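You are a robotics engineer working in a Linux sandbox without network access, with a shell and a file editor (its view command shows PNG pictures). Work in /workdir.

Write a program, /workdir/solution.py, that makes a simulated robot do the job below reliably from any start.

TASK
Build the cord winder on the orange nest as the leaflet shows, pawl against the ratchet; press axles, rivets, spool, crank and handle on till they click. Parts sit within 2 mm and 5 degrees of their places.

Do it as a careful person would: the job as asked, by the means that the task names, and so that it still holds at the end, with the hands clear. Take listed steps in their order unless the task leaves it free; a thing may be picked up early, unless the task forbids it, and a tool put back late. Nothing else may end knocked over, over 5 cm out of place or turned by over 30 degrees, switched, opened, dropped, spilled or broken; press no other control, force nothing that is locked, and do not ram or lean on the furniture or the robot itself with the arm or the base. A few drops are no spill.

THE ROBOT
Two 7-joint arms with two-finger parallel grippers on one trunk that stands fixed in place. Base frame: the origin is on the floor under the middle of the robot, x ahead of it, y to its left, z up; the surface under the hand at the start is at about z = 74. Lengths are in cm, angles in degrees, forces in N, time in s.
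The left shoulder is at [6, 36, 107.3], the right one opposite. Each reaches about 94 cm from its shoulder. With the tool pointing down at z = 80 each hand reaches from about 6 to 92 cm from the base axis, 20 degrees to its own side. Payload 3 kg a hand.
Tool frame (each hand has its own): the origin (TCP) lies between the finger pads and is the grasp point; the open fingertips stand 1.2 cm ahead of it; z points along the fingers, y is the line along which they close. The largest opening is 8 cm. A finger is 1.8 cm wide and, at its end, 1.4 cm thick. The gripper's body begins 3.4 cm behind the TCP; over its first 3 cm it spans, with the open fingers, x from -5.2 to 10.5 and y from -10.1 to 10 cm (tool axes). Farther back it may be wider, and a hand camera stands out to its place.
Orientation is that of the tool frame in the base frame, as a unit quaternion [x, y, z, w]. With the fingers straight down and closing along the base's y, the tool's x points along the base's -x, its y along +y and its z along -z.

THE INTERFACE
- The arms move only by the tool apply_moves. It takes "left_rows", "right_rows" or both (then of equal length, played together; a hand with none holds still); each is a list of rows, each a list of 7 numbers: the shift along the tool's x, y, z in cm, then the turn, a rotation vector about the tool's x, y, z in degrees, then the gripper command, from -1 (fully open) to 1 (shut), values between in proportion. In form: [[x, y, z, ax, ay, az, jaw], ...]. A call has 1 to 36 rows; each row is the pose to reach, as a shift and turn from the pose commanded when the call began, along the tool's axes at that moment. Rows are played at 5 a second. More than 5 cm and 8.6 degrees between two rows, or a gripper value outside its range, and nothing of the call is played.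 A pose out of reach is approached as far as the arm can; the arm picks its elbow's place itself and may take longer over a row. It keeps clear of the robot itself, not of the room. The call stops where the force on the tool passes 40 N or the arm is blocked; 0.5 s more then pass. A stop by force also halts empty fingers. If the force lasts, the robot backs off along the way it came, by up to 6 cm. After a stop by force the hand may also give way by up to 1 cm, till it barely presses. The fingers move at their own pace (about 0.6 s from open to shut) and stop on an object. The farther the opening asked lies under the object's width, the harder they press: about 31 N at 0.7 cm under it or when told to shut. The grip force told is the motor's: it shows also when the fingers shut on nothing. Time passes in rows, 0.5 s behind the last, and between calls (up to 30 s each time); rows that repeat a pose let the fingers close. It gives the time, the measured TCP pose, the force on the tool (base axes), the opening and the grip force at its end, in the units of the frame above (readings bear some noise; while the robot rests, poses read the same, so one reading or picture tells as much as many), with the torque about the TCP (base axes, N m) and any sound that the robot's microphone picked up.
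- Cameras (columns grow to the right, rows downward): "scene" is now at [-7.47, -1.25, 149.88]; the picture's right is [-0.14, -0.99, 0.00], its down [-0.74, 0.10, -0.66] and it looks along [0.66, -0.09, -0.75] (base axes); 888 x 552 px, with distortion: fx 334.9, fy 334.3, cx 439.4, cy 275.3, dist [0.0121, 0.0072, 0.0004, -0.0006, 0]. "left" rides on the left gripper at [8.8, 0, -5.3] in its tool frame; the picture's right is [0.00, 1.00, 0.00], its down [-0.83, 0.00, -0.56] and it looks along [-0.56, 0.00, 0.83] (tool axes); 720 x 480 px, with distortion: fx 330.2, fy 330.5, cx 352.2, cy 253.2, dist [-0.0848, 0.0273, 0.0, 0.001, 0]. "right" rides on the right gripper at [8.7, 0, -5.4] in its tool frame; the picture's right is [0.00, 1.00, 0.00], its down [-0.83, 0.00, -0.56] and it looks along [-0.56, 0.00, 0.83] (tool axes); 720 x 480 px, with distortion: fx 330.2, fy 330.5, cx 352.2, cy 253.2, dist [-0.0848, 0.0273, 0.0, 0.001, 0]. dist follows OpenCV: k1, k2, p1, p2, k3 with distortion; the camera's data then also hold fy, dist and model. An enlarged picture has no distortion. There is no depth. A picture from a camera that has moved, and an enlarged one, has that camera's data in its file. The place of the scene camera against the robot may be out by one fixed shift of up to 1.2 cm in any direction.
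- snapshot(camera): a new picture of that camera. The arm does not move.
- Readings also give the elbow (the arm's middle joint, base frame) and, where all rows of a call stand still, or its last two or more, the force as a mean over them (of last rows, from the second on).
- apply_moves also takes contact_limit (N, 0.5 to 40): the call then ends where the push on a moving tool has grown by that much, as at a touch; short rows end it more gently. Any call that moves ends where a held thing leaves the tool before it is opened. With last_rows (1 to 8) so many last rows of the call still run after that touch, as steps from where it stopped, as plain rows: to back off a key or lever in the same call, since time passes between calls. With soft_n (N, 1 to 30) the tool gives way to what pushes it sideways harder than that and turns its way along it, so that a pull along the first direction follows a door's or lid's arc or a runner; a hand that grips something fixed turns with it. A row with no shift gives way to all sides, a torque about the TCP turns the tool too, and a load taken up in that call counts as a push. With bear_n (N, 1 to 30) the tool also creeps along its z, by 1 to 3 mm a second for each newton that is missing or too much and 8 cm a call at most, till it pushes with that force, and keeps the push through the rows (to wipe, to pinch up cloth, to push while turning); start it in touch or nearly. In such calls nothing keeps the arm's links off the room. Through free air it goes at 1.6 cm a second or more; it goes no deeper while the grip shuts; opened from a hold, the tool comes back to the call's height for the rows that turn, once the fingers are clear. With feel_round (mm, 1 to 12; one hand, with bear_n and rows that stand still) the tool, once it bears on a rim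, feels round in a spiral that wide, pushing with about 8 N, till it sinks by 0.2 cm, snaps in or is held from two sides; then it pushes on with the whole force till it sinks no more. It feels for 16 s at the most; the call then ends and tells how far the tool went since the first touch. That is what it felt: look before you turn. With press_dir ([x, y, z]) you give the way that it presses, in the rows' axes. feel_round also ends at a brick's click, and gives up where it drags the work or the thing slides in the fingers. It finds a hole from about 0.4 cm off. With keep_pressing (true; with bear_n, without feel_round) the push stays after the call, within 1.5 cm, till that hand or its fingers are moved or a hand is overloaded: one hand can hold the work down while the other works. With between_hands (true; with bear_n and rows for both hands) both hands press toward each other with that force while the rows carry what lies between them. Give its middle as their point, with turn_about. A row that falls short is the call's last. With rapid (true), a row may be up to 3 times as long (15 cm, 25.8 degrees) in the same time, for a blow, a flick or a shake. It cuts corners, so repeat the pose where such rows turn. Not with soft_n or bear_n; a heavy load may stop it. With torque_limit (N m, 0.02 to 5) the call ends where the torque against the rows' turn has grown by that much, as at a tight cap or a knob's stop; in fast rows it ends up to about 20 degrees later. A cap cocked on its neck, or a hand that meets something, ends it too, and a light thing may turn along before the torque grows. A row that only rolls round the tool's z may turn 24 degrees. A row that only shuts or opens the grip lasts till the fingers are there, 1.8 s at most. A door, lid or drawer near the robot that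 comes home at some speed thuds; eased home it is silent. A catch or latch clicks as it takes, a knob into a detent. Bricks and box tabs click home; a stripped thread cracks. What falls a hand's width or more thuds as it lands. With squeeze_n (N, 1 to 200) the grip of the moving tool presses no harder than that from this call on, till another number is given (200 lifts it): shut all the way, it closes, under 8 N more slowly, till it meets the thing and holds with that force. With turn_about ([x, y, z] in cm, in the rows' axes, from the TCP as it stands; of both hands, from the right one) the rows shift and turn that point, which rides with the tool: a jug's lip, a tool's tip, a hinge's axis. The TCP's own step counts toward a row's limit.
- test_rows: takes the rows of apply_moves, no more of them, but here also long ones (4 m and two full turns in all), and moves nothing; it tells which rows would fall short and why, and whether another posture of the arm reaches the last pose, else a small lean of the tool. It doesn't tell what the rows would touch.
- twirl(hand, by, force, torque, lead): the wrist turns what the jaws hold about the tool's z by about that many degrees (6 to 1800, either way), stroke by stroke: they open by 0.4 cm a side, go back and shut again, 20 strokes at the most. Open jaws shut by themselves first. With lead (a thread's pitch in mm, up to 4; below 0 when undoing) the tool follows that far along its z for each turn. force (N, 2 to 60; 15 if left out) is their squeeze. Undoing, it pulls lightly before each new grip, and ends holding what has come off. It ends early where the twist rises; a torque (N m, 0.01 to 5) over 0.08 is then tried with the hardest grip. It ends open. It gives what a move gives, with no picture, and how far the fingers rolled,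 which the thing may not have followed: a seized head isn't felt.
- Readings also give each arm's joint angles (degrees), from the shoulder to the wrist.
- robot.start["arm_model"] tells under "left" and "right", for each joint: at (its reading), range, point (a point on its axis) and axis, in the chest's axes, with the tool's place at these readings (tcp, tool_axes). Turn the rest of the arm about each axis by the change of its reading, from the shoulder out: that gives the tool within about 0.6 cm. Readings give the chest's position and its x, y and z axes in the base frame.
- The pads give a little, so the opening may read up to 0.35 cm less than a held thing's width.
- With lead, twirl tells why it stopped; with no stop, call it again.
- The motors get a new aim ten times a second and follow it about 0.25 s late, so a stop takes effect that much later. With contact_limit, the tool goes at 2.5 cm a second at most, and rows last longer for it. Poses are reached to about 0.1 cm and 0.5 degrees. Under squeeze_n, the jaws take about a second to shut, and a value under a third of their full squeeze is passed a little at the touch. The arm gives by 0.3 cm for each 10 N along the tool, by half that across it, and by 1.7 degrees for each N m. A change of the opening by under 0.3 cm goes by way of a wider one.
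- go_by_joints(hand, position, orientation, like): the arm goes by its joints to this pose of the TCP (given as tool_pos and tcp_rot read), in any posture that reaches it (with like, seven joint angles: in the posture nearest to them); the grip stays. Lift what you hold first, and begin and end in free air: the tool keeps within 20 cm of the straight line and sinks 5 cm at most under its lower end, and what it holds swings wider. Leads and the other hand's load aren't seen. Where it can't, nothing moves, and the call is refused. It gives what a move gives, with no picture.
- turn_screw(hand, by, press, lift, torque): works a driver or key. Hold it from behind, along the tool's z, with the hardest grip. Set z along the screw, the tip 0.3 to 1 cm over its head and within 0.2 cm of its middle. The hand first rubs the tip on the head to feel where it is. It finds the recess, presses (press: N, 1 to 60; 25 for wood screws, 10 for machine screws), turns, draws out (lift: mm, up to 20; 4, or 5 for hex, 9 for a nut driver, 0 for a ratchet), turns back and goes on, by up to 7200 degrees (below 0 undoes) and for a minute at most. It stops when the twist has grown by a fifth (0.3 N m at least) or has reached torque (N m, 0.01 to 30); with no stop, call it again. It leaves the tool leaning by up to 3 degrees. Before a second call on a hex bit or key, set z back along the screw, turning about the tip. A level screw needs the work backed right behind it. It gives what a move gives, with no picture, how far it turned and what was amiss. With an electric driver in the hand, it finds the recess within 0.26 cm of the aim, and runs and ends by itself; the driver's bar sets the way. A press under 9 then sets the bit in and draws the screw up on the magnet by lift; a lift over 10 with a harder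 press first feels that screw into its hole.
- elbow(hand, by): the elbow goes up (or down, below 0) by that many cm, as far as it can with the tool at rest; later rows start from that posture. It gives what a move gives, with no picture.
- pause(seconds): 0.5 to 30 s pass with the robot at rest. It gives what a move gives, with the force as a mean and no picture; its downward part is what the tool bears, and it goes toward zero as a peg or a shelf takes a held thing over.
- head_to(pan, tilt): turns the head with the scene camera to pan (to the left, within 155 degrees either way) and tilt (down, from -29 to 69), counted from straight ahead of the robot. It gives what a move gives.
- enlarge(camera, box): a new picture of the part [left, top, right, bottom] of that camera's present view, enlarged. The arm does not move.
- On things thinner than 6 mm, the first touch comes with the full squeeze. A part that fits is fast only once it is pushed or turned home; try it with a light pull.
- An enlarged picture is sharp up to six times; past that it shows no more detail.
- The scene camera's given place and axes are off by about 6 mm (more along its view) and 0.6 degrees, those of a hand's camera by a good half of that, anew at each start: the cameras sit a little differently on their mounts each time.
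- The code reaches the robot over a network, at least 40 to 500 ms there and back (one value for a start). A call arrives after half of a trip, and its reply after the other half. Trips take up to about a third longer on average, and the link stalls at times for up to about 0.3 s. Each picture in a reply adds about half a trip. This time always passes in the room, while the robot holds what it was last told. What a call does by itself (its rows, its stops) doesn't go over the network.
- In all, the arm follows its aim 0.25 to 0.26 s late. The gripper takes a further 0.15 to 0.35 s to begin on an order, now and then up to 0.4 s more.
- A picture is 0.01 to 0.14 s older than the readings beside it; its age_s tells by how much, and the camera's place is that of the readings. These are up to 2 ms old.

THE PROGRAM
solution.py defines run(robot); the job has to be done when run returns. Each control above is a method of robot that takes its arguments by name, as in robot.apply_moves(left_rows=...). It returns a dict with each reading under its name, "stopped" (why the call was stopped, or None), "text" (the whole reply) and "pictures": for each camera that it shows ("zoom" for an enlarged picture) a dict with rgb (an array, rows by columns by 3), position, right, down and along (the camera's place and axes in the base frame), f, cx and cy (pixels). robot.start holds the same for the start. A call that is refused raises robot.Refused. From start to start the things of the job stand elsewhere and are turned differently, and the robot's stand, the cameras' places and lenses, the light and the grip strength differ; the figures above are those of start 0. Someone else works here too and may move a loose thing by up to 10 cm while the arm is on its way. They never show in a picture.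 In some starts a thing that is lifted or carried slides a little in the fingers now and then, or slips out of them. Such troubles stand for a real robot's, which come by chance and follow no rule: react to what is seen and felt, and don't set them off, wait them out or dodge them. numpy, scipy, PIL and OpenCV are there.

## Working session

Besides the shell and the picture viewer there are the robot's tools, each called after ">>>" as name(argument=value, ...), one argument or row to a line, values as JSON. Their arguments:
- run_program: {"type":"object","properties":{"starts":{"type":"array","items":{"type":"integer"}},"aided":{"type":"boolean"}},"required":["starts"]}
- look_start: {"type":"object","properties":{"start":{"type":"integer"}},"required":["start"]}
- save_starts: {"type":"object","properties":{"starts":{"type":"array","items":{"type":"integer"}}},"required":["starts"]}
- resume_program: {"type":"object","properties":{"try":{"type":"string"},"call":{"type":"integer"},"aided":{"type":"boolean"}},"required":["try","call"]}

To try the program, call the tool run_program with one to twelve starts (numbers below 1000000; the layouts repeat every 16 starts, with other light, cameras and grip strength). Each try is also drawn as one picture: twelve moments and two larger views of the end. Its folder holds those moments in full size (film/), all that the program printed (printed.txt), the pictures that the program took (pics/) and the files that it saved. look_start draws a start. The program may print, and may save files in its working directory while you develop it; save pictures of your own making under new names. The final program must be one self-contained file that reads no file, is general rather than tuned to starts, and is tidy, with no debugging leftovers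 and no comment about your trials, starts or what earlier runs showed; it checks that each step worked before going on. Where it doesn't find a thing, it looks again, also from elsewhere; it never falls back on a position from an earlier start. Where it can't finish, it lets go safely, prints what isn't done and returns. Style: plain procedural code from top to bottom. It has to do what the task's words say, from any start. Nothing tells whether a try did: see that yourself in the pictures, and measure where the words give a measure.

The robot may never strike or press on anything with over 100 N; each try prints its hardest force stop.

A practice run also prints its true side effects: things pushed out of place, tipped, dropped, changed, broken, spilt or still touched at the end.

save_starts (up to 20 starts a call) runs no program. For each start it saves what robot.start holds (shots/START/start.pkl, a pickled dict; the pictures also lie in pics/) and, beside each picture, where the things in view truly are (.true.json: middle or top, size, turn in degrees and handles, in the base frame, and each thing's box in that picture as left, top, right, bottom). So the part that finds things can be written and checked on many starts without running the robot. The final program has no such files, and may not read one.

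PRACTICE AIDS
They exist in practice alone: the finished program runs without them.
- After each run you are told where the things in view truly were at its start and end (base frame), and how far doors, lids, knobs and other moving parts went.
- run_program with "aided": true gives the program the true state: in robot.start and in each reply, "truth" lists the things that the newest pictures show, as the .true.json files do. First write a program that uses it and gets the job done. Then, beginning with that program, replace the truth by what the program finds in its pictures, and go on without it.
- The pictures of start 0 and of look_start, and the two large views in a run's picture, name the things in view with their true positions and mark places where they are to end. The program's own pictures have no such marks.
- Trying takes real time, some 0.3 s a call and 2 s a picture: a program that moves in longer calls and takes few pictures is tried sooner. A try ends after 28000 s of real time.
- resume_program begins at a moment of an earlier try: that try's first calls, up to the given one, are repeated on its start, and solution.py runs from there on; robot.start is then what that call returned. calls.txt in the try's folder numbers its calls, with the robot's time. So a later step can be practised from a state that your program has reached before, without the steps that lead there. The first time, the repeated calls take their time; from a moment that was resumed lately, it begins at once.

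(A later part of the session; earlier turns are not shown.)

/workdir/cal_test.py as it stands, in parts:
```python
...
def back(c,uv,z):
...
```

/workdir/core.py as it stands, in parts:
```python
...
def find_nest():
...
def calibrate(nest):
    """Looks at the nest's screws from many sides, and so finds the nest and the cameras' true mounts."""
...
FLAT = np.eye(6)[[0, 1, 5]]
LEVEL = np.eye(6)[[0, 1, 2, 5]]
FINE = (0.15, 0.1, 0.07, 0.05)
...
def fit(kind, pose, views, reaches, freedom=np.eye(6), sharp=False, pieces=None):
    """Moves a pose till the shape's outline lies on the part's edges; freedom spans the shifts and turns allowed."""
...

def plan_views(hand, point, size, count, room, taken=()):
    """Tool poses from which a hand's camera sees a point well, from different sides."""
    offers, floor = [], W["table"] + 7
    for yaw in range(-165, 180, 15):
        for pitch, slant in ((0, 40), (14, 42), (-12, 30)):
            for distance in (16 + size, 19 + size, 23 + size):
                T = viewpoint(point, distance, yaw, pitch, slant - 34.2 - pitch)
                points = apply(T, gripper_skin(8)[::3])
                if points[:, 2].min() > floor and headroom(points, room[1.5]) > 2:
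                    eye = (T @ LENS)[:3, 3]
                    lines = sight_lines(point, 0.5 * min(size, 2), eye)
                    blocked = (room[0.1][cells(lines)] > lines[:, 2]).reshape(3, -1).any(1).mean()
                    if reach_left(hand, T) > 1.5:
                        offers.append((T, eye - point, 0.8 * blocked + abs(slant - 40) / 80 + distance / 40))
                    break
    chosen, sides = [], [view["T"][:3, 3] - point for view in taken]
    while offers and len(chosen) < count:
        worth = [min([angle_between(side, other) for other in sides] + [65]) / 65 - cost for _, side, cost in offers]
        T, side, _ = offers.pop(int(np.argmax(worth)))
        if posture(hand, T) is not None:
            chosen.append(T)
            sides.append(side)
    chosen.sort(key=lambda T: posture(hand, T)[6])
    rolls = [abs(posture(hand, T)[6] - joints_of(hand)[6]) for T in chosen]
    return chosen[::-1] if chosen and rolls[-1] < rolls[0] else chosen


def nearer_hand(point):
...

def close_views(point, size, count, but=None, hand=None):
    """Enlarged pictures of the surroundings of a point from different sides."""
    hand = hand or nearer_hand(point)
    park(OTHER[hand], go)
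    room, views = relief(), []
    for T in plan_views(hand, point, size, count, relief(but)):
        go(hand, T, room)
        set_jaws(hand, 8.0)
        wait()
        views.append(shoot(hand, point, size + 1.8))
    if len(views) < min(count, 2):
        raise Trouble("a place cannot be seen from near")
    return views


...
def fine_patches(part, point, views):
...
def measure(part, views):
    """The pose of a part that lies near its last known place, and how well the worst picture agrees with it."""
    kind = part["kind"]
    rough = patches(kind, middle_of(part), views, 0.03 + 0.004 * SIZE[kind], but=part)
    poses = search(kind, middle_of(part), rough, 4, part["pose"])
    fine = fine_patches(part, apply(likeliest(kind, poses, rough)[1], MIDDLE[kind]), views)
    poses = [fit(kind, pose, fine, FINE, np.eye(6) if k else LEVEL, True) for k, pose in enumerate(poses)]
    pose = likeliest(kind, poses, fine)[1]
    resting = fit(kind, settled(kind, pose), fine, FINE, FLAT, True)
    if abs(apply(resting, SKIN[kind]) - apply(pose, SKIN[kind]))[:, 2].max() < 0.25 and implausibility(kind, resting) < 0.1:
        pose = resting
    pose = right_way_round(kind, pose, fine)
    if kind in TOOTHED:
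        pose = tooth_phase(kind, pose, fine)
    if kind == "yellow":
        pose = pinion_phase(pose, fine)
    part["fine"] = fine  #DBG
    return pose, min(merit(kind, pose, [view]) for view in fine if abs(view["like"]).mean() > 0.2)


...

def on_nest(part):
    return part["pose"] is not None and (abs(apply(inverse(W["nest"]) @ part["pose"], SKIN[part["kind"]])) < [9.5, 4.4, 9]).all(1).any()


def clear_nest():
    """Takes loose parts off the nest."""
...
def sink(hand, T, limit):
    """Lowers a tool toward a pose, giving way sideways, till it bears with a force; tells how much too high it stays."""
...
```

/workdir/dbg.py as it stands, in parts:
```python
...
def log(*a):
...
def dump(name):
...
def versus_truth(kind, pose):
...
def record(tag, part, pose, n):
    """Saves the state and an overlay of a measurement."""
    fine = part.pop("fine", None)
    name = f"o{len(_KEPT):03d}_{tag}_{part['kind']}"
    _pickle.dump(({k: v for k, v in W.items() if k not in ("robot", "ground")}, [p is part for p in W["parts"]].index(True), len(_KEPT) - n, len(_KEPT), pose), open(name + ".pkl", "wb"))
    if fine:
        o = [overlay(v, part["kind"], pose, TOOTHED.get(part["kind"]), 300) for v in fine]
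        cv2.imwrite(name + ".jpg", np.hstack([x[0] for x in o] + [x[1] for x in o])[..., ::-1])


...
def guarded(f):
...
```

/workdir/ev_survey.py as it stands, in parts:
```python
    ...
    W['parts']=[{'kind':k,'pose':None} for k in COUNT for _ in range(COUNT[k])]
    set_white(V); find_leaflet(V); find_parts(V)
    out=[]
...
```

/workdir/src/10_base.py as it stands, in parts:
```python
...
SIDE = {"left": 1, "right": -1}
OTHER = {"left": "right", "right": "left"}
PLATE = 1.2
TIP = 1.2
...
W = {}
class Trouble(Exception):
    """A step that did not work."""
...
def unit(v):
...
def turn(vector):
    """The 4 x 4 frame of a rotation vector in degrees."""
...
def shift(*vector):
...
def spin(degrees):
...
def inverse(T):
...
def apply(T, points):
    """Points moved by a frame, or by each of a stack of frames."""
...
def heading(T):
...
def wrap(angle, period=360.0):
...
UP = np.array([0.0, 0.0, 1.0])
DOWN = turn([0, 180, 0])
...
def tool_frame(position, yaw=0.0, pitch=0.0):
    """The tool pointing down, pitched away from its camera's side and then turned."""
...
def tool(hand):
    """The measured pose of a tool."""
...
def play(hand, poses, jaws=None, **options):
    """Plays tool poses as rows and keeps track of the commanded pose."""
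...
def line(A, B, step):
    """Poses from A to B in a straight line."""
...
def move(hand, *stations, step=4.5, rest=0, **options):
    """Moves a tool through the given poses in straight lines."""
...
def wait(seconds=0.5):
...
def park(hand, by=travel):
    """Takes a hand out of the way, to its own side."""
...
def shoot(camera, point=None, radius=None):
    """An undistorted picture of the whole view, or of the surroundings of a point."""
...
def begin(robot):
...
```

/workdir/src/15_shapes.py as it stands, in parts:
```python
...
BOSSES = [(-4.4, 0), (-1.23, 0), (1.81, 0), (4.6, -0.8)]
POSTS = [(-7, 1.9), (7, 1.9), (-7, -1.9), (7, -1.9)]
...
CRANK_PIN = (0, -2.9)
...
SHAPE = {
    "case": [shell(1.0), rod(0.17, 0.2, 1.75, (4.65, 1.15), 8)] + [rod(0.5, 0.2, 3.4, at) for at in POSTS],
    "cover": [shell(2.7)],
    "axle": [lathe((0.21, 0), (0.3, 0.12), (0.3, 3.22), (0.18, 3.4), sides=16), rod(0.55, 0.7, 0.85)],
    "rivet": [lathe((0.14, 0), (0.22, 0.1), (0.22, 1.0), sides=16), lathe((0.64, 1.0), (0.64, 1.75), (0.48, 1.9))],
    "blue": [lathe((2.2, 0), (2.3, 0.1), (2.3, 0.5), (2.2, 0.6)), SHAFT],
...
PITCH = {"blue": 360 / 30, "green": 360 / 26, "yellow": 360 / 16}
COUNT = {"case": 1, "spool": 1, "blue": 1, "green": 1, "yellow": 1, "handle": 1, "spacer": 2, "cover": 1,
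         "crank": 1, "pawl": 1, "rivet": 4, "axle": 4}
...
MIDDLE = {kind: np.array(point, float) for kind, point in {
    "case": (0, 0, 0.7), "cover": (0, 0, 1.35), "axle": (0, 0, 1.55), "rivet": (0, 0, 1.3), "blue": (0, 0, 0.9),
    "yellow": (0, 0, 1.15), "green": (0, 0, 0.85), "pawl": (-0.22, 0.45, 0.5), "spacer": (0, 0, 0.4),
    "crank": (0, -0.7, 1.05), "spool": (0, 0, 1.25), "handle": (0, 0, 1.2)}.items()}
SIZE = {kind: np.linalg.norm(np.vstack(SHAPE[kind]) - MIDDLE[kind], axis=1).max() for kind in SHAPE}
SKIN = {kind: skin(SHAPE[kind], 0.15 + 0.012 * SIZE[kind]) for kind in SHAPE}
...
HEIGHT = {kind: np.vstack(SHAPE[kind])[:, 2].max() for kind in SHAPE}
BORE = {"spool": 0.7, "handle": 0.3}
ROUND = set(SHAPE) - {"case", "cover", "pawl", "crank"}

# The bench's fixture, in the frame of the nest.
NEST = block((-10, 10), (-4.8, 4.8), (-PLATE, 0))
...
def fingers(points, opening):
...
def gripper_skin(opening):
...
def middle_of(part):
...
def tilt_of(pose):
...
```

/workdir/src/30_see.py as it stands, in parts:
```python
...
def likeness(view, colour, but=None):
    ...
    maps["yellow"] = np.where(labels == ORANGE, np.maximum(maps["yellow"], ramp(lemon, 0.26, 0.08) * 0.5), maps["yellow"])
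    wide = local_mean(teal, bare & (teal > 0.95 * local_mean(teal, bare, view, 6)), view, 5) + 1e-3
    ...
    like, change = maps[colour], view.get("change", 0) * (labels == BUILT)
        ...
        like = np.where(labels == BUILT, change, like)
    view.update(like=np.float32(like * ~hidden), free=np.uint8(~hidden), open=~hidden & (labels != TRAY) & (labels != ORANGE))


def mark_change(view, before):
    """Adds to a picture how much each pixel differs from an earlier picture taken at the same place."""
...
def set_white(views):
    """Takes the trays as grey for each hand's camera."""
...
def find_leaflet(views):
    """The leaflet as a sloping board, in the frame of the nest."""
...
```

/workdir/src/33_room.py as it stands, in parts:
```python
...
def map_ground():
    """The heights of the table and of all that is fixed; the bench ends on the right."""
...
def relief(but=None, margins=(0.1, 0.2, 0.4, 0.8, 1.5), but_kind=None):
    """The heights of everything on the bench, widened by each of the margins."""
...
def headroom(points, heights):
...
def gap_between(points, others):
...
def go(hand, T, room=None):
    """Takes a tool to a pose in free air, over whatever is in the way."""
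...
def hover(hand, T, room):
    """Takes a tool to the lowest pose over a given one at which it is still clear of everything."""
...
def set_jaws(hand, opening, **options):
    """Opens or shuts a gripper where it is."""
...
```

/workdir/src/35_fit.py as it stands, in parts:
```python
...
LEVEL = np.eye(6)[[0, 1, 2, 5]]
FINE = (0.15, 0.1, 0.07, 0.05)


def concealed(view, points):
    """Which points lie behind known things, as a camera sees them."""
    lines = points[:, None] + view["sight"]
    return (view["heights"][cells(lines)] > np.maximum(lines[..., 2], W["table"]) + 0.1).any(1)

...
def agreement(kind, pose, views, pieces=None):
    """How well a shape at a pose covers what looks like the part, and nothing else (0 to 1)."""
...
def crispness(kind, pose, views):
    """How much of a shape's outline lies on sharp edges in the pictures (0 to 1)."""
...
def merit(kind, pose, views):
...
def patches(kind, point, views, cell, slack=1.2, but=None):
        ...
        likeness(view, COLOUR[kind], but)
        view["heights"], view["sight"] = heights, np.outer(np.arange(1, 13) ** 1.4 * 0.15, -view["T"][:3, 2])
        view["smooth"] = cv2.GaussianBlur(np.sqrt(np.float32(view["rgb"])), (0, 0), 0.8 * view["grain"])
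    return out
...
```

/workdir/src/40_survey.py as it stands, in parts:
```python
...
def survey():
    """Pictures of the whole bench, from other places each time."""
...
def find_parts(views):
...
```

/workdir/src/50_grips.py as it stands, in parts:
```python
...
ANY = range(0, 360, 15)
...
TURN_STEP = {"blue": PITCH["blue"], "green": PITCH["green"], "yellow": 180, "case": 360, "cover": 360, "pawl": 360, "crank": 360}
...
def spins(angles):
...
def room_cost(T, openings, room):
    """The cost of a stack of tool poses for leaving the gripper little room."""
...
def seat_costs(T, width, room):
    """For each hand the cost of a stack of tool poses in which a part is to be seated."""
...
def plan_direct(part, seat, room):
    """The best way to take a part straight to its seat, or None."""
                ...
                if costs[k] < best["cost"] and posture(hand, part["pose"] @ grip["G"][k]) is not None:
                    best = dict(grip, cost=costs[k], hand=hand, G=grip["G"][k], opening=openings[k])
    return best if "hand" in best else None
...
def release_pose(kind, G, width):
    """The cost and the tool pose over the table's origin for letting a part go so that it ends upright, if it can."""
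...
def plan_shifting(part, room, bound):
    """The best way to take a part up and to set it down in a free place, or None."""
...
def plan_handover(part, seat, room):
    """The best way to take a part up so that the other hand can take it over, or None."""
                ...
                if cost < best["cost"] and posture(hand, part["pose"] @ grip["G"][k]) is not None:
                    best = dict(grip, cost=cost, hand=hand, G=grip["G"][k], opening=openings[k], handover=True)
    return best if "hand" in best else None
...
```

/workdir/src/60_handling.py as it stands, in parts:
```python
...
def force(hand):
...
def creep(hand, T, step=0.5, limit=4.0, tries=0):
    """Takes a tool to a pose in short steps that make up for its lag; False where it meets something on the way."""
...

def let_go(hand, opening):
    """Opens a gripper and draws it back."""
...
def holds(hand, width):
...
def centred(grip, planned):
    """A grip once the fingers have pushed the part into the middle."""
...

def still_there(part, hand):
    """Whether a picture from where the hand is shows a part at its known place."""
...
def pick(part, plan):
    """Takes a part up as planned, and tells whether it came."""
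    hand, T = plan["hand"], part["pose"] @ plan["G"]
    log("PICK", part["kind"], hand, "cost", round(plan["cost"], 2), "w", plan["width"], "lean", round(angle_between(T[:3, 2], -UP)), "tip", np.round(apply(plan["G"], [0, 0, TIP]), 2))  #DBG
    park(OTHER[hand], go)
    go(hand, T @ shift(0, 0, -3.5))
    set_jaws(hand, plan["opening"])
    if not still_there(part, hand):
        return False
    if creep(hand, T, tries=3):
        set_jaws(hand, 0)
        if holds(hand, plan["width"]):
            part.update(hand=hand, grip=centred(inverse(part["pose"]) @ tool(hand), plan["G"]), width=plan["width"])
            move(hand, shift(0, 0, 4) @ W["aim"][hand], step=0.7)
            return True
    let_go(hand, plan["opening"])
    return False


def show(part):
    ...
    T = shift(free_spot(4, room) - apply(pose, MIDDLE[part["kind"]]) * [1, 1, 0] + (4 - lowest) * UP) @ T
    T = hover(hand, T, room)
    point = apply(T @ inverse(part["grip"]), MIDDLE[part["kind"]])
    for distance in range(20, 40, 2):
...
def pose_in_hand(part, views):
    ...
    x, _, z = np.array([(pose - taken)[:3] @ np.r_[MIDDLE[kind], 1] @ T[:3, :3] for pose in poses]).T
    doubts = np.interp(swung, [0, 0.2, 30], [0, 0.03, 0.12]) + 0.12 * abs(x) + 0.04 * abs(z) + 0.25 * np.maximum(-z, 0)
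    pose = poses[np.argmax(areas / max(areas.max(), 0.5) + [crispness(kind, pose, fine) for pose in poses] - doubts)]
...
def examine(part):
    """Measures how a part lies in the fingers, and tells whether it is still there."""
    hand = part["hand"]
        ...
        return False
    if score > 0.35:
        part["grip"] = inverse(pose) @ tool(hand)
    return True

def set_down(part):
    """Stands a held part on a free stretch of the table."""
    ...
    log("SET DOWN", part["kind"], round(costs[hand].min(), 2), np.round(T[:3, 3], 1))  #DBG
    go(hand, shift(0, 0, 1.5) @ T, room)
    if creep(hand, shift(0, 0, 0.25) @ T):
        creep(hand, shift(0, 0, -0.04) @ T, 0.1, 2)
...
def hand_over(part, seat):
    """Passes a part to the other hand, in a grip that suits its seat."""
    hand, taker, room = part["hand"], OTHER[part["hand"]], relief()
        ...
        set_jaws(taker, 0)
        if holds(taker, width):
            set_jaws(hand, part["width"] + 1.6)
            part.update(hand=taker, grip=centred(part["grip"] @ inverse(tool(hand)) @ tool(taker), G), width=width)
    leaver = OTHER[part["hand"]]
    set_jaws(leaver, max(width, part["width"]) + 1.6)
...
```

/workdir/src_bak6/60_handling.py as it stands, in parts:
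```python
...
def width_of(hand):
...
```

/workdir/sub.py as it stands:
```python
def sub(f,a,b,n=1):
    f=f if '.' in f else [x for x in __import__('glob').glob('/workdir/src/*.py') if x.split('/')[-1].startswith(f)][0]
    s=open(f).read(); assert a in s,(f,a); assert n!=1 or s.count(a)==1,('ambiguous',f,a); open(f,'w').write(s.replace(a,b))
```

```bash
cd /workdir && python3 - <<'EOF'
from sub import sub
sub('30','free=np.uint8(~hidden)','free=np.float32(~hidden)')
sub('35','''    lines = points[:, None] + view["sight"]
''','''    sight = view["T"][:3, 3] - points
    lines = points[:, None] + (sight / np.linalg.norm(sight, axis=1)[:, None])[:, None] * SIGHT_STEPS
''')
sub('35','''        view["heights"], view["sight"] = heights, np.outer(np.arange(1, 13) ** 1.4 * 0.15, -view["T"][:3, 2])
''','''        view["heights"] = heights
''')
sub('35','''FINE = (0.15, 0.1, 0.07, 0.05)
''','''FINE = (0.15, 0.1, 0.07, 0.05)
SIGHT_STEPS = 0.15 * np.arange(1, 13)[:, None] ** 1.4
''')
sub('37','''def close_views(point, size, count, but=None, hand=None):
    """Enlarged pictures of the surroundings of a point from different sides."""
    hand = hand or nearer_hand(point)
    park(OTHER[hand], go)
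    room, views = relief(), []
    for T in plan_views(hand, point, size, count, relief(but)):
        go(hand, T, room)
        set_jaws(hand, 8.0)
        wait()
        views.append(shoot(hand, point, size + 1.8))
    if len(views) < min(count, 2):
        raise Trouble("a place cannot be seen from near")
    return views
''','''def take_views(hand, stations, point, radius):
    """Enlarged pictures of the surroundings of a point from some tool poses."""
    if len(stations) < 2:
        raise Trouble("a place cannot be seen from near")
    park(OTHER[hand], go)
    room, views = relief(), []
    for T in stations:
        go(hand, T, room)
        set_jaws(hand, 8.0)
        wait()
        views.append(shoot(hand, point, radius))
    return views


def close_views(part):
    point, size = middle_of(part), SIZE[part["kind"]]
    hand = nearer_hand(point)
    return take_views(hand, plan_views(hand, point, size, relief(part)), point, size + 1.8)


def nest_views():
    """Pictures of the nest, always from the same places, that show what has changed since the last finished step."""
    point = apply(W["nest"], [0, 0, 2.5])
    hand = nearer_hand(point)
    if "stations" not in W:
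        W["stations"] = plan_views(hand, point, 6, relief())
    views = take_views(hand, W["stations"], point, 10)
    for view, before in zip(views, W.get("before", [])):
        mark_change(view, before)
    return views
''')
sub('37','''def plan_views(hand, point, size, count, room, taken=()):
    """Tool poses from which''','''def plan_views(hand, point, size, room):
    """Three tool poses from which''')
sub('37','''    chosen, sides = [], [view["T"][:3, 3] - point for view in taken]
    while offers and len(chosen) < count:''','''    chosen, sides = [], []
    while offers and len(chosen) < 3:''')
sub('37','''    return pose, min(merit(kind, pose, [view]) for view in fine if abs(view["like"]).mean() > 0.2)''','''    return pose, min([merit(kind, pose, [view]) for view in fine if abs(view["like"]).mean() > 0.2], default=0)''')

sub('60','''    if not still_there(part, hand):
        return False
''','''    if not on_nest(part) and not still_there(part, hand):
        return
''')
sub('60','''    """Takes a part up as planned, and tells whether it came."""''','''    """Takes a part up as planned; where it does not come, the hand draws back."""''')
sub('60','''            part.update(hand=hand, grip=centred(inverse(part["pose"]) @ tool(hand), plan["G"]), width=plan["width"])
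            move(hand, shift(0, 0, 4) @ W["aim"][hand], step=0.7)
            return True
    let_go(hand, plan["opening"])
    return False
''','''            grip = centred(inverse(part["pose"]) @ tool(hand), plan["G"])
            part.update(hand=hand, grip=grip, width=plan["width"], firm=plan["firm"], clicked=False, pushed=False)
            ease(hand)
            move(hand, shift(0, 0, 4) @ W["aim"][hand], step=0.7)
            return
    let_go(hand, plan["opening"])
''')
sub('60','''def let_go(hand, opening):''','''def sink(hand, T):
    """Lowers a tool toward a pose, giving way sideways, till it bears on something; tells how much too high it stays."""
    clicks = W["clicks"]
    for _ in range(40):
        push, gap = force(hand), tool(hand)[2, 3] - T[2, 3]
        log("   sink %.2f" % gap, np.round(tool(hand)[:2, 3] - T[:2, 3], 2), push, W["reply"].get("heard", ""))  #DBG
        if push[2] > 4 or W["clicks"] > clicks or gap < -0.5 or tool(hand)[2, 3] - W["aim"][hand][2, 3] > 0.65:
            break
        give = 0.015 * push[:2] * (abs(push[:2]) > 1)
        if play(hand, [shift(*give, -0.2) @ W["aim"][hand]] * 3)["stopped"]:
            break
    return tool(hand)[2, 3] - T[2, 3]


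def press(hand, newtons):
    play(hand, [W["aim"][hand]] * 8, bear_n=newtons, press_dir=(-tool(hand)[2, :3]).tolist())
    log("   press", newtons, np.round(tool(hand)[:3, 3], 2), force(hand), W["reply"].get("heard", ""))  #DBG


def ease(hand):
    """Takes the load off a tool that bears on something."""
    for _ in range(5):
        if np.linalg.norm(force(hand)) < 2.5:
            break
        play(hand, [shift(force(hand) * [0.012, 0.012, 0.035]) @ W["aim"][hand]] * 4)
        W["aim"][hand] = tool(hand)


def let_go(hand, opening):''')
sub('60','''def still_there(part, hand):''','''def on_nest(part):
    return (abs(apply(inverse(W["nest"]) @ part["pose"], SKIN[part["kind"]])) < [9.5, 4.4, 12]).all(1).any()


def still_there(part, hand):''')
sub('60','''    """Measures how a part lies in the fingers, and tells whether it is still there."""''','''    """Measures how a part lies in the fingers."""''')
sub('60','''    park(OTHER[hand], go)
    if width_of(hand) < 0.15:
        del part["hand"]
        part["pose"] = None
        return False
    if score > 0.35:
        part["grip"] = inverse(pose) @ tool(hand)
    return True
''','''    if score > 0.35:
        part["grip"] = inverse(pose) @ views[0]["hands"][0][0]
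''')
sub('60','''    go(hand, shift(0, 0, 1.5) @ T, room)
    if creep(hand, shift(0, 0, 0.25) @ T):''','''    hover(hand, T, room)
    if creep(hand, shift(0, 0, 0.25) @ T, 0.8):''')
sub('60','''    doubts = np.interp(swung, [0, 0.2, 30], [0, 0.03, 0.12]) + 0.12 * abs(x)''','''    doubts = np.interp(swung, [0, 0.2, 30], [0, 0.25, 0.3] if kind in SLIM else [0, 0.03, 0.12]) + 0.12 * abs(x)''')
sub('15','''ROUND = set(SHAPE) - {"case", "cover", "pawl", "crank"}
''','''ROUND = set(SHAPE) - {"case", "cover", "pawl", "crank"}
SLIM = ("axle", "rivet", "spacer", "handle")
''')
sub('60','''    """Passes a part to the other hand, in a grip that suits its seat."""''','''    """Passes a part to the other hand in a grip that suits its seat, and tells whether there is such a grip."""''')
sub('60','''            part.update(hand=taker, grip=centred(part["grip"] @ inverse(tool(hand)) @ tool(taker), G), width=width)
''','''            grip = centred(part["grip"] @ inverse(tool(hand)) @ tool(taker), G)
            part.update(hand=taker, grip=grip, width=width, firm=True)
''')
sub('60','''        if holds(taker, width):
            set_jaws(hand, part["width"] + 1.6)
''','''        if holds(taker, width):
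''')
sub('50',''', opening=openings[k], handover=True)''',''', opening=openings[k])''')
s=open('src/60_handling.py').read()
s+='''

def fingertips_on(point, yaws, pitch, opening):
    """Sets the fingertips of the better placed hand on a point, and gives that hand and its pose."""
    room = relief()
    poses = np.array([tool_frame(point, yaw, pitch) @ shift(0, 0, -TIP) for yaw in yaws])
    costs = seat_costs(shift(0, 0, 0.4) @ poses, opening, room)
    hand = min(SIDE, key=lambda name: costs[name].min())
    if costs[hand].min() == np.inf:
        raise Trouble("the fingertips find no room")
    T = poses[costs[hand].argmin()]
    hover(hand, T, room)
    set_jaws(hand, opening)
    creep(hand, shift(0, 0, 0.4) @ T, 0.8, tries=2)
    sink(hand, T)
    return hand, T


def drag(part):
    """Pulls the cover away from the leaflet with the fingertips on its top, and tells whether there is room for that."""
    away, room = -unit(W["board"][:3, 1] * [1, 1, 0]), relief(part)
    points, length = apply(part["pose"], SKIN["cover"]), 0
    while length < 5 and headroom(points + away * (length + 1), room[0.1]) > -0.3:
        length += 0.5
    if length < 1.5:
        return False
    hand, _ = fingertips_on(apply(part["pose"], HEIGHT["cover"] * UP), [wrap(heading(part["pose"]) + 90, 180)], 12, 7.0)
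    start = W["aim"][hand]
    play(hand, line(start, shift(away * length) @ start, 0.3), bear_n=5, press_dir=(-start[2, :3]).tolist())
    part["pose"] = shift((tool(hand) - start)[:3, 3] * [1, 1, 0]) @ part["pose"]
    ease(hand)
    move(hand, shift(0, 0, 3) @ W["aim"][hand], step=0.7)
    return True
'''
open('src/60_handling.py','w').write(s)
EOF
cat > src/70_assembly.py <<'EOF'


# ---------------------------------------------------------------- seating a part

# Each step with its seat in the frame of the case, and the height over the seat at which a part meets its hole or shaft.
STEPS = [("case", (0, 0, 0))] + [("axle", (*at, 0.38)) for at in BOSSES] \
    + [(kind, (*BOSSES[k], 1.23)) for kind, k in (("blue", 0), ("yellow", 2), ("pawl", 3), ("green", 1))] \
    + [("spacer", (*BOSSES[k], 2.53)) for k in (1, 3)] + [("cover", (0, 0, 1.0))] + [("rivet", (*at, 2.7)) for at in POSTS] \
    + [("crank", (*BOSSES[0], 3.85)), ("spool", (*BOSSES[2], 3.85)), ("handle", (BOSSES[0][0], CRANK_PIN[1], 5.45))]
ENTRY = {"case": 0.85, "axle": 0.62, "blue": 2.55, "yellow": 2.55, "green": 2.55, "pawl": 2.55, "spacer": 1.25, "cover": 1.55,
         "rivet": 1.0, "crank": 1.1, "spool": 1.1, "handle": 1.15}
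CLICKING = ("axle", "rivet", "crank", "spool", "handle")
PAWL_OUT, PAWL_IN = -9, 1
MESHING_TURNS = {"green": PITCH["green"] * np.array([1, -1, 0.3, 1.3, -0.3, -1.3, 0.5, -0.5, 1.5, -0.7, 0.7]), "pawl": [-3, 3]}


def seating_pose(part, seat):
    """The best tool pose for seating a held part, or None where its grip does not allow it."""
    T = seat @ spins(np.arange(0, 359, TURN_STEP.get(part["kind"], 15))) @ part["grip"]
    costs = seat_costs(shift(0, 0, 0.15) @ T, part["width"], relief())[part["hand"]]
    log("seating", part["kind"], round(costs.min(), 2))  #DBG
    return T[costs.argmin()] if part["firm"] and costs.min() < 5 else None


def threaded(kind, gap):
    """Whether a part that is so much too high has found its hole or shaft."""
    return gap < ENTRY[kind] - min(0.35, ENTRY[kind] / 4)


def press_home(hand, kind, T):
    """Presses harder and harder till a click, or till a part without one is down; tells how much too high it stays."""
    clicks = W["clicks"]
    for newtons in (16, 23, 30):
        gap = tool(hand)[2, 3] - T[2, 3]
        if W["clicks"] > clicks or (gap < 0.15 and kind not in CLICKING) or (newtons > 16 and not threaded(kind, gap)):
            break
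        press(hand, newtons)
    ease(hand)
    return tool(hand)[2, 3] - T[2, 3]


def lower(part, T):
    """Lowers a held part as far as it goes toward its seat, and tells how much too high it stays."""
    hand, kind, clicks = part["hand"], part["kind"], W["clicks"]
    gap = sink(hand, T)
    if kind in CLICKING and W["clicks"] == clicks and gap < ENTRY[kind] + 0.25 or kind in ("case", "cover") and gap < 0.5:
        gap = press_home(hand, kind, T)
    part["clicked"] = W["clicks"] > clicks
    log("LOWER", kind, round(gap, 2), part["clicked"])  #DBG
    return gap


def lower_again(part, T, rise):
    """Lifts a held part a little and lowers it toward another pose."""
    hand = part["hand"]
    above = shift(0, 0, tool(hand)[2, 3] - T[2, 3] + rise) @ T
    move(hand, shift(0, 0, rise) @ tool(hand), above, step=0.5)
    creep(hand, above, tries=2)
    return lower(part, T)


def mount(part, seat, home):
    """Puts a held part on its seat; it stays in the hand where it does not find its hole or shaft."""
    hand, kind, room = part["hand"], part["kind"], relief()

    def turned(angle, T):
        return seat @ spin(angle) @ inverse(seat) @ T

    T = first = turned(PAWL_OUT * (kind == "pawl"), home)
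    hover(hand, shift(0, 0, ENTRY[kind] + 1.2) @ T, room)
    creep(hand, shift(0, 0, ENTRY[kind] + 0.25) @ T, 0.8, tries=3)
    gap = lower(part, T)
    for angle in (0, 180, 60, 240, 120, 300):
        if not part["clicked"] and not threaded(kind, gap) and gap < ENTRY[kind] + 0.25:
            T = shift(apply(spin(angle), [0.18, 0, 0])) @ first
            gap = lower_again(part, T, 0.3)
    if not part["clicked"] and not threaded(kind, gap):
        move(hand, shift(0, 0, 3) @ tool(hand), step=0.5)
        return
    first = shift((tool(hand) - T)[:3, 3] * [1, 1, 0]) @ T
    for angle in MESHING_TURNS.get(kind, []):
        if 0.2 < gap < 0.75 and room_cost(turned(angle, first)[None] + shift(0, 0, 0.15) - np.eye(4), (part["width"],), room) < 2:
            gap = lower_again(part, turned(angle, first), 0.45)
    ease(hand)
    if kind == "pawl":
        angle = heading(inverse(seat) @ tool(hand) @ inverse(part["grip"]))
        play(hand, [turned((PAWL_IN - angle) * min(k / 6, 1), W["aim"][hand]) for k in range(1, 9)])
    part["felt"] = part["clicked"] if kind in CLICKING else gap < 0.2
    log("MOUNTED", kind, round(gap, 2), part["felt"])  #DBG
    let_go(hand, part["width"] + 0.7)


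def push_down(part, seat):
    """Presses on top of a part that sits on its seat but is not home."""
    kind, clicks = part["kind"], W["clicks"]
    height = {"case": 1.0, "crank": 1.6}.get(kind, HEIGHT[kind])
    log("PUSH DOWN", kind)  #DBG
    hand, T = fingertips_on(apply(part["pose"], height * UP), ANY, 0, 0)
    T[2, 3] += seat[2, 3] - part["pose"][2, 3]
    gap = press_home(hand, kind, T) if W["clicks"] == clicks else 0
    part["pose"][2, 3] = seat[2, 3] + gap
    part.update(pushed=True, felt=W["clicks"] > clicks if kind in CLICKING else gap < 0.15)
    move(hand, shift(0, 0, 3) @ tool(hand), step=0.7)


def accept(part, pose, views):
    """Counts a part as seated, keeps the pictures for later comparison, and measures anew where the case is."""
    part["seat"] = inverse(W["case"]) @ pose
    case = next(part for part in W["parts"] if part["kind"] == "case")
    W["before"] = [{key: value for key, value in view.items() if key != "change"} for view in views]
    fine = fine_patches(case, middle_of(case), W["before"])
    found = fit("case", W["case"], fine, (0.2,) + FINE, FLAT, True)
    log("CASE", np.round((inverse(W["nest"]) @ found)[:3, 3], 3), round(heading(inverse(W["nest"]) @ found), 2), round(merit("case", found, fine), 2), round(crispness("case", found, fine), 2), versus_truth("case", found))  #DBG
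    if np.linalg.norm((found - W["nest"])[:2, 3]) < 0.35:
        W["case"] = found
    for part in W["parts"]:
        if "seat" in part:
            part["pose"] = W["case"] @ part["seat"]


def nominal(part, seat):
    """The pose that a part has on a seat; a round one may have any turn."""
    return seat @ spin(heading(inverse(seat) @ part["pose"]) * (part["kind"] in ROUND))


def sits(part, seat, views):
    """Whether the pictures of the nest show a part on its seat."""
    kind, start = part["kind"], nominal(part, seat)
    fine = fine_patches(part, apply(start, MIDDLE[kind]), views)
    pose = fit(kind, start, fine, (0.3, 0.2) + FINE, LEVEL, True)
    part["fine"] = fine; log("SITS", kind, np.round((inverse(start) @ pose)[:3, 3], 2), round(heading(inverse(start) @ pose), 1), "agree %.2f crisp %.2f" % (agreement(kind, pose, fine), crispness(kind, pose, fine)), versus_truth(kind, pose)); record("seat", part, pose, len(views))  #DBG
    return part.get("felt", False)


# ---------------------------------------------------------------- the job

def loose_parts():
    return [part for part in W["parts"] if "seat" not in part and part["pose"] is not None]


def search_bench():
    """Looks for the parts whose places are not known, in turn on the nest and over the whole bench."""
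    W["searches"] += 1
    if "before" in W and W["searches"] % 2:
        find_parts(nest_views())
    else:
        views = survey()
        for part in loose_parts():
            if "before" not in W or not on_nest(part):
                part["pose"] = None
        if "board" not in W:
            set_white(views)
            find_leaflet(views)
            map_ground()
        find_parts(views)
    log("FOUND", " ".join(p["kind"] + (" MISSING" if p["pose"] is None else " %.2f" % p["score"]) for p in W["parts"] if "seat" not in p))  #DBG


def locate(part, views):
    """Measures a loose part, and tells whether it is where it was thought to be."""
    pose, score = measure(part, views)
    log("LOCATE", part["kind"], round(score, 2), np.round(pose[:3, 3], 2), round(tilt_of(pose)), versus_truth(part["kind"], pose)); record("near", part, pose, len(views))  #DBG
    part.update(pose=pose if score > (0.25 if "change" in views[0] else 0.4) else None, felt=False)
    return part["pose"] is not None


def make_room(part):
    """Pulls out a part that cannot be gripped where it lies, or takes up the nearest other part."""
    if part["kind"] == "cover" and not on_nest(part) and drag(part):
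        return
    own = apply(part["pose"], SKIN[part["kind"]])
    gaps = [(gap_between(own, apply(other["pose"], SKIN[other["kind"]])), other) for other in loose_parts() if other is not part]
    for gap, other in sorted(gaps, key=lambda entry: entry[0]):
        if gap < 6 and plan_shifting(other, relief(other), 14) and locate(other, close_views(other)):
            plan = plan_shifting(other, relief(other), 14)
            if plan:
                return pick(other, plan)
    raise Trouble(f"the {part['kind']} cannot be gripped where it lies")


def take_up(part, seat):
    """Takes a part up for a seat or, with none, to set it aside."""
    room = relief(part)
    plan = seat is not None and (plan_direct(part, seat, room) or plan_shifting(part, room, 6) or plan_handover(part, seat, room))
    plan = plan or plan_shifting(part, room, 14)
    if plan:
        pick(part, plan)
    else:
        make_room(part)


def deliver(part, seat):
    """Brings a held part nearer to a seat or, with none, sets it aside."""
    examine(part)
    home = None if seat is None else seating_pose(part, seat)
    if home is not None and part.setdefault("misses", 0) % 3 < 2:
        part["misses"] += 1
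        return mount(part, seat, home)
    part["misses"] = 0
    stands = release_pose(part["kind"], part["grip"], part["width"])[0] < 6
    if seat is None or stands or not hand_over(part, seat):
        set_down(part)


def advance(kind, at):
    """Does the next thing that a step needs, and tells whether the step is done."""
    loose = loose_parts()
    carried = [part for part in loose if "hand" in part]
    wanted = [part for part in loose if part["kind"] == kind]
    lost = sum(part["pose"] is None for part in W["parts"])
    if not carried and (not wanted or lost and W["searches"] < 2):
        search_bench()
        return False
    seat = W["case"] @ shift(at)
    blocking = [part for part in loose if on_nest(part)]
    part = min(carried or blocking or wanted,
               key=lambda part: (not part.get("felt"), part["kind"] == kind, np.linalg.norm(middle_of(part) - seat[:3, 3])))
    if carried:
        deliver(part, seat if part["kind"] == kind and not any(other is not part for other in blocking) else None)
        return False
    views = nest_views() if blocking and ("before" in W or part.get("felt")) else close_views(part)
    if blocking and part["kind"] == kind and sits(part, seat, views):
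        accept(part, nominal(part, seat), views)
        return True
    if locate(part, views):
        offset = (inverse(seat) @ part["pose"])[:3, 3]
        if part["kind"] == kind and np.linalg.norm(offset[:2]) < 0.3 and tilt_of(part["pose"]) < 10 \
                and offset[2] < ENTRY[kind] and not part.get("pushed", True):
            push_down(part, seat)
        else:
            take_up(part, seat if part["kind"] == kind else None)
    return False


def recover():
    """Draws both hands back from whatever they were at."""
    wait()
    for hand in SIDE:
        W["aim"][hand] = tool(hand)
        if gap_between(*(apply(tool(name), gripper_skin(width_of(name))) for name in SIDE)) < 3:
            move(hand, tool(hand) @ shift(0, 0, -5), step=0.7)
    for hand in SIDE:
        if tool(hand)[2, 3] < W["table"] + 14:
            move(hand, shift(0, 0, 5) @ tool(hand), step=0.7)


def install(kind, at):
    """Carries out one step, with new tries after whatever goes wrong."""
    W["searches"], troubles = 0, []
    for _ in range(45):
        try:
            if troubles and troubles[-1] is not None:
                recover()
            troubles.append(None)
            if advance(kind, at):
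                return
        except Exception as trouble:
            log("TROUBLE", repr(trouble), "" if isinstance(trouble, Trouble) else __import__("traceback").format_exc())  #DBG
            troubles.append(trouble)
        if W["searches"] > 7 or sum(trouble is not None for trouble in troubles) > 6:
            break
    raise Trouble(next((str(trouble) for trouble in troubles[::-1] if trouble), f"the {kind} is lost or does not go in"))


def prepare():
    W["nest"] = W["case"] = calibrate(find_nest())
    W["table"] = W["nest"][2, 3] - PLATE
    W["parts"] = [{"kind": kind, "pose": None} for kind in COUNT for _ in range(COUNT[kind])]
EOF
cat > m.py <<'EOF'
import resource
def main():
    if "nest" not in W:
        prepare()
        log("nest", W["nest"][:3, 3], heading(W["nest"]))
    for k, step in enumerate(STEPS):
        if k < W.get("done", 0): continue
        install(*step)
        W["done"] = k + 1
        dump("s%d" % k)
        log("RSS", resource.getrusage(resource.RUSAGE_SELF).ru_maxrss // 1024, "cpu", round(_time.process_time()))
    for hand in SIDE: park(hand, go)
    print("ALL DONE")

def run(robot):
    begin(robot)
    guarded(main)
EOF
python3 - <<'EOF'
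from sub import sub
sub('dbg.py','''    _pickle.dump(({k: v for k, v in W.items() if k not in ("robot", "ground")}, [p is''','''    _pickle.dump(({k: v for k, v in W.items() if k not in ("robot", "ground") and (k != "before" or on_nest(part) and tag != "hand")}, [p is''')
sub('ev_survey.py','find_leaflet(V); ','find_leaflet(V); map_ground(); ')
EOF
python3 build.py core; (timeout 560 python3 ev_survey.py 0 1 3 4 5 6 7 8 > pics/e1.txt 2>&1 &  timeout 560 python3 ev_survey.py 2 9 10 11 12 13 14 15 > pics/e2.txt 2>&1; wait); cat pics/e1.txt pics/e2.txt
```

```text
Traceback (most recent call last):
  File "/workdir/ev_survey.py", line 7, in <module>
    V=survey_data(s); t=time.time(); W['table']=W['nest'][2,3]-PLATE
  File "/workdir/dev.py", line 39, in survey_data
    V=load(11 if s in (0,1,2,3,5,6,7) else 12,s)
  File "/workdir/dev.py", line 16, in load
    if 'hands' not in v and 'opening' in v: v['hands']=[(v['tool'],v['opening'])]
                                                         ~^^^^^^^^
KeyError: 'tool'
Traceback (most recent call last):
  File "/workdir/ev_survey.py", line 7, in <module>
    V=survey_data(s); t=time.time(); W['table']=W['nest'][2,3]-PLATE
  File "/workdir/dev.py", line 39, in survey_data
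    V=load(11 if s in (0,1,2,3,5,6,7) else 12,s)
  File "/workdir/dev.py", line 16, in load
    if 'hands' not in v and 'opening' in v: v['hands']=[(v['tool'],v['opening'])]
                                                         ~^^^^^^^^
KeyError: 'tool'
```

```bash
cd /workdir && ls && wc -l src/*
```

```text
__pycache__
build.py
cal_test.py
cal_test2.py
cal_test3.py
core.py
dbg.py
dev.py
ev_close.py
ev_hand.py
ev_survey.py
lg.sh
lib0.py
m.py
m_survey.py
mont.py
pics
runs
shots
show_truth.py
solution.py
src
src_bak6
start0
sub.py
t.py
t2.py
   381 src/10_base.py
   138 src/15_shapes.py
   103 src/20_calib.py
   160 src/30_see.py
    90 src/33_room.py
   193 src/35_fit.py
   146 src/37_inspect.py
   102 src/40_survey.py
   269 src/50_grips.py
   233 src/60_handling.py
   268 src/70_assembly.py
  2083 total
```

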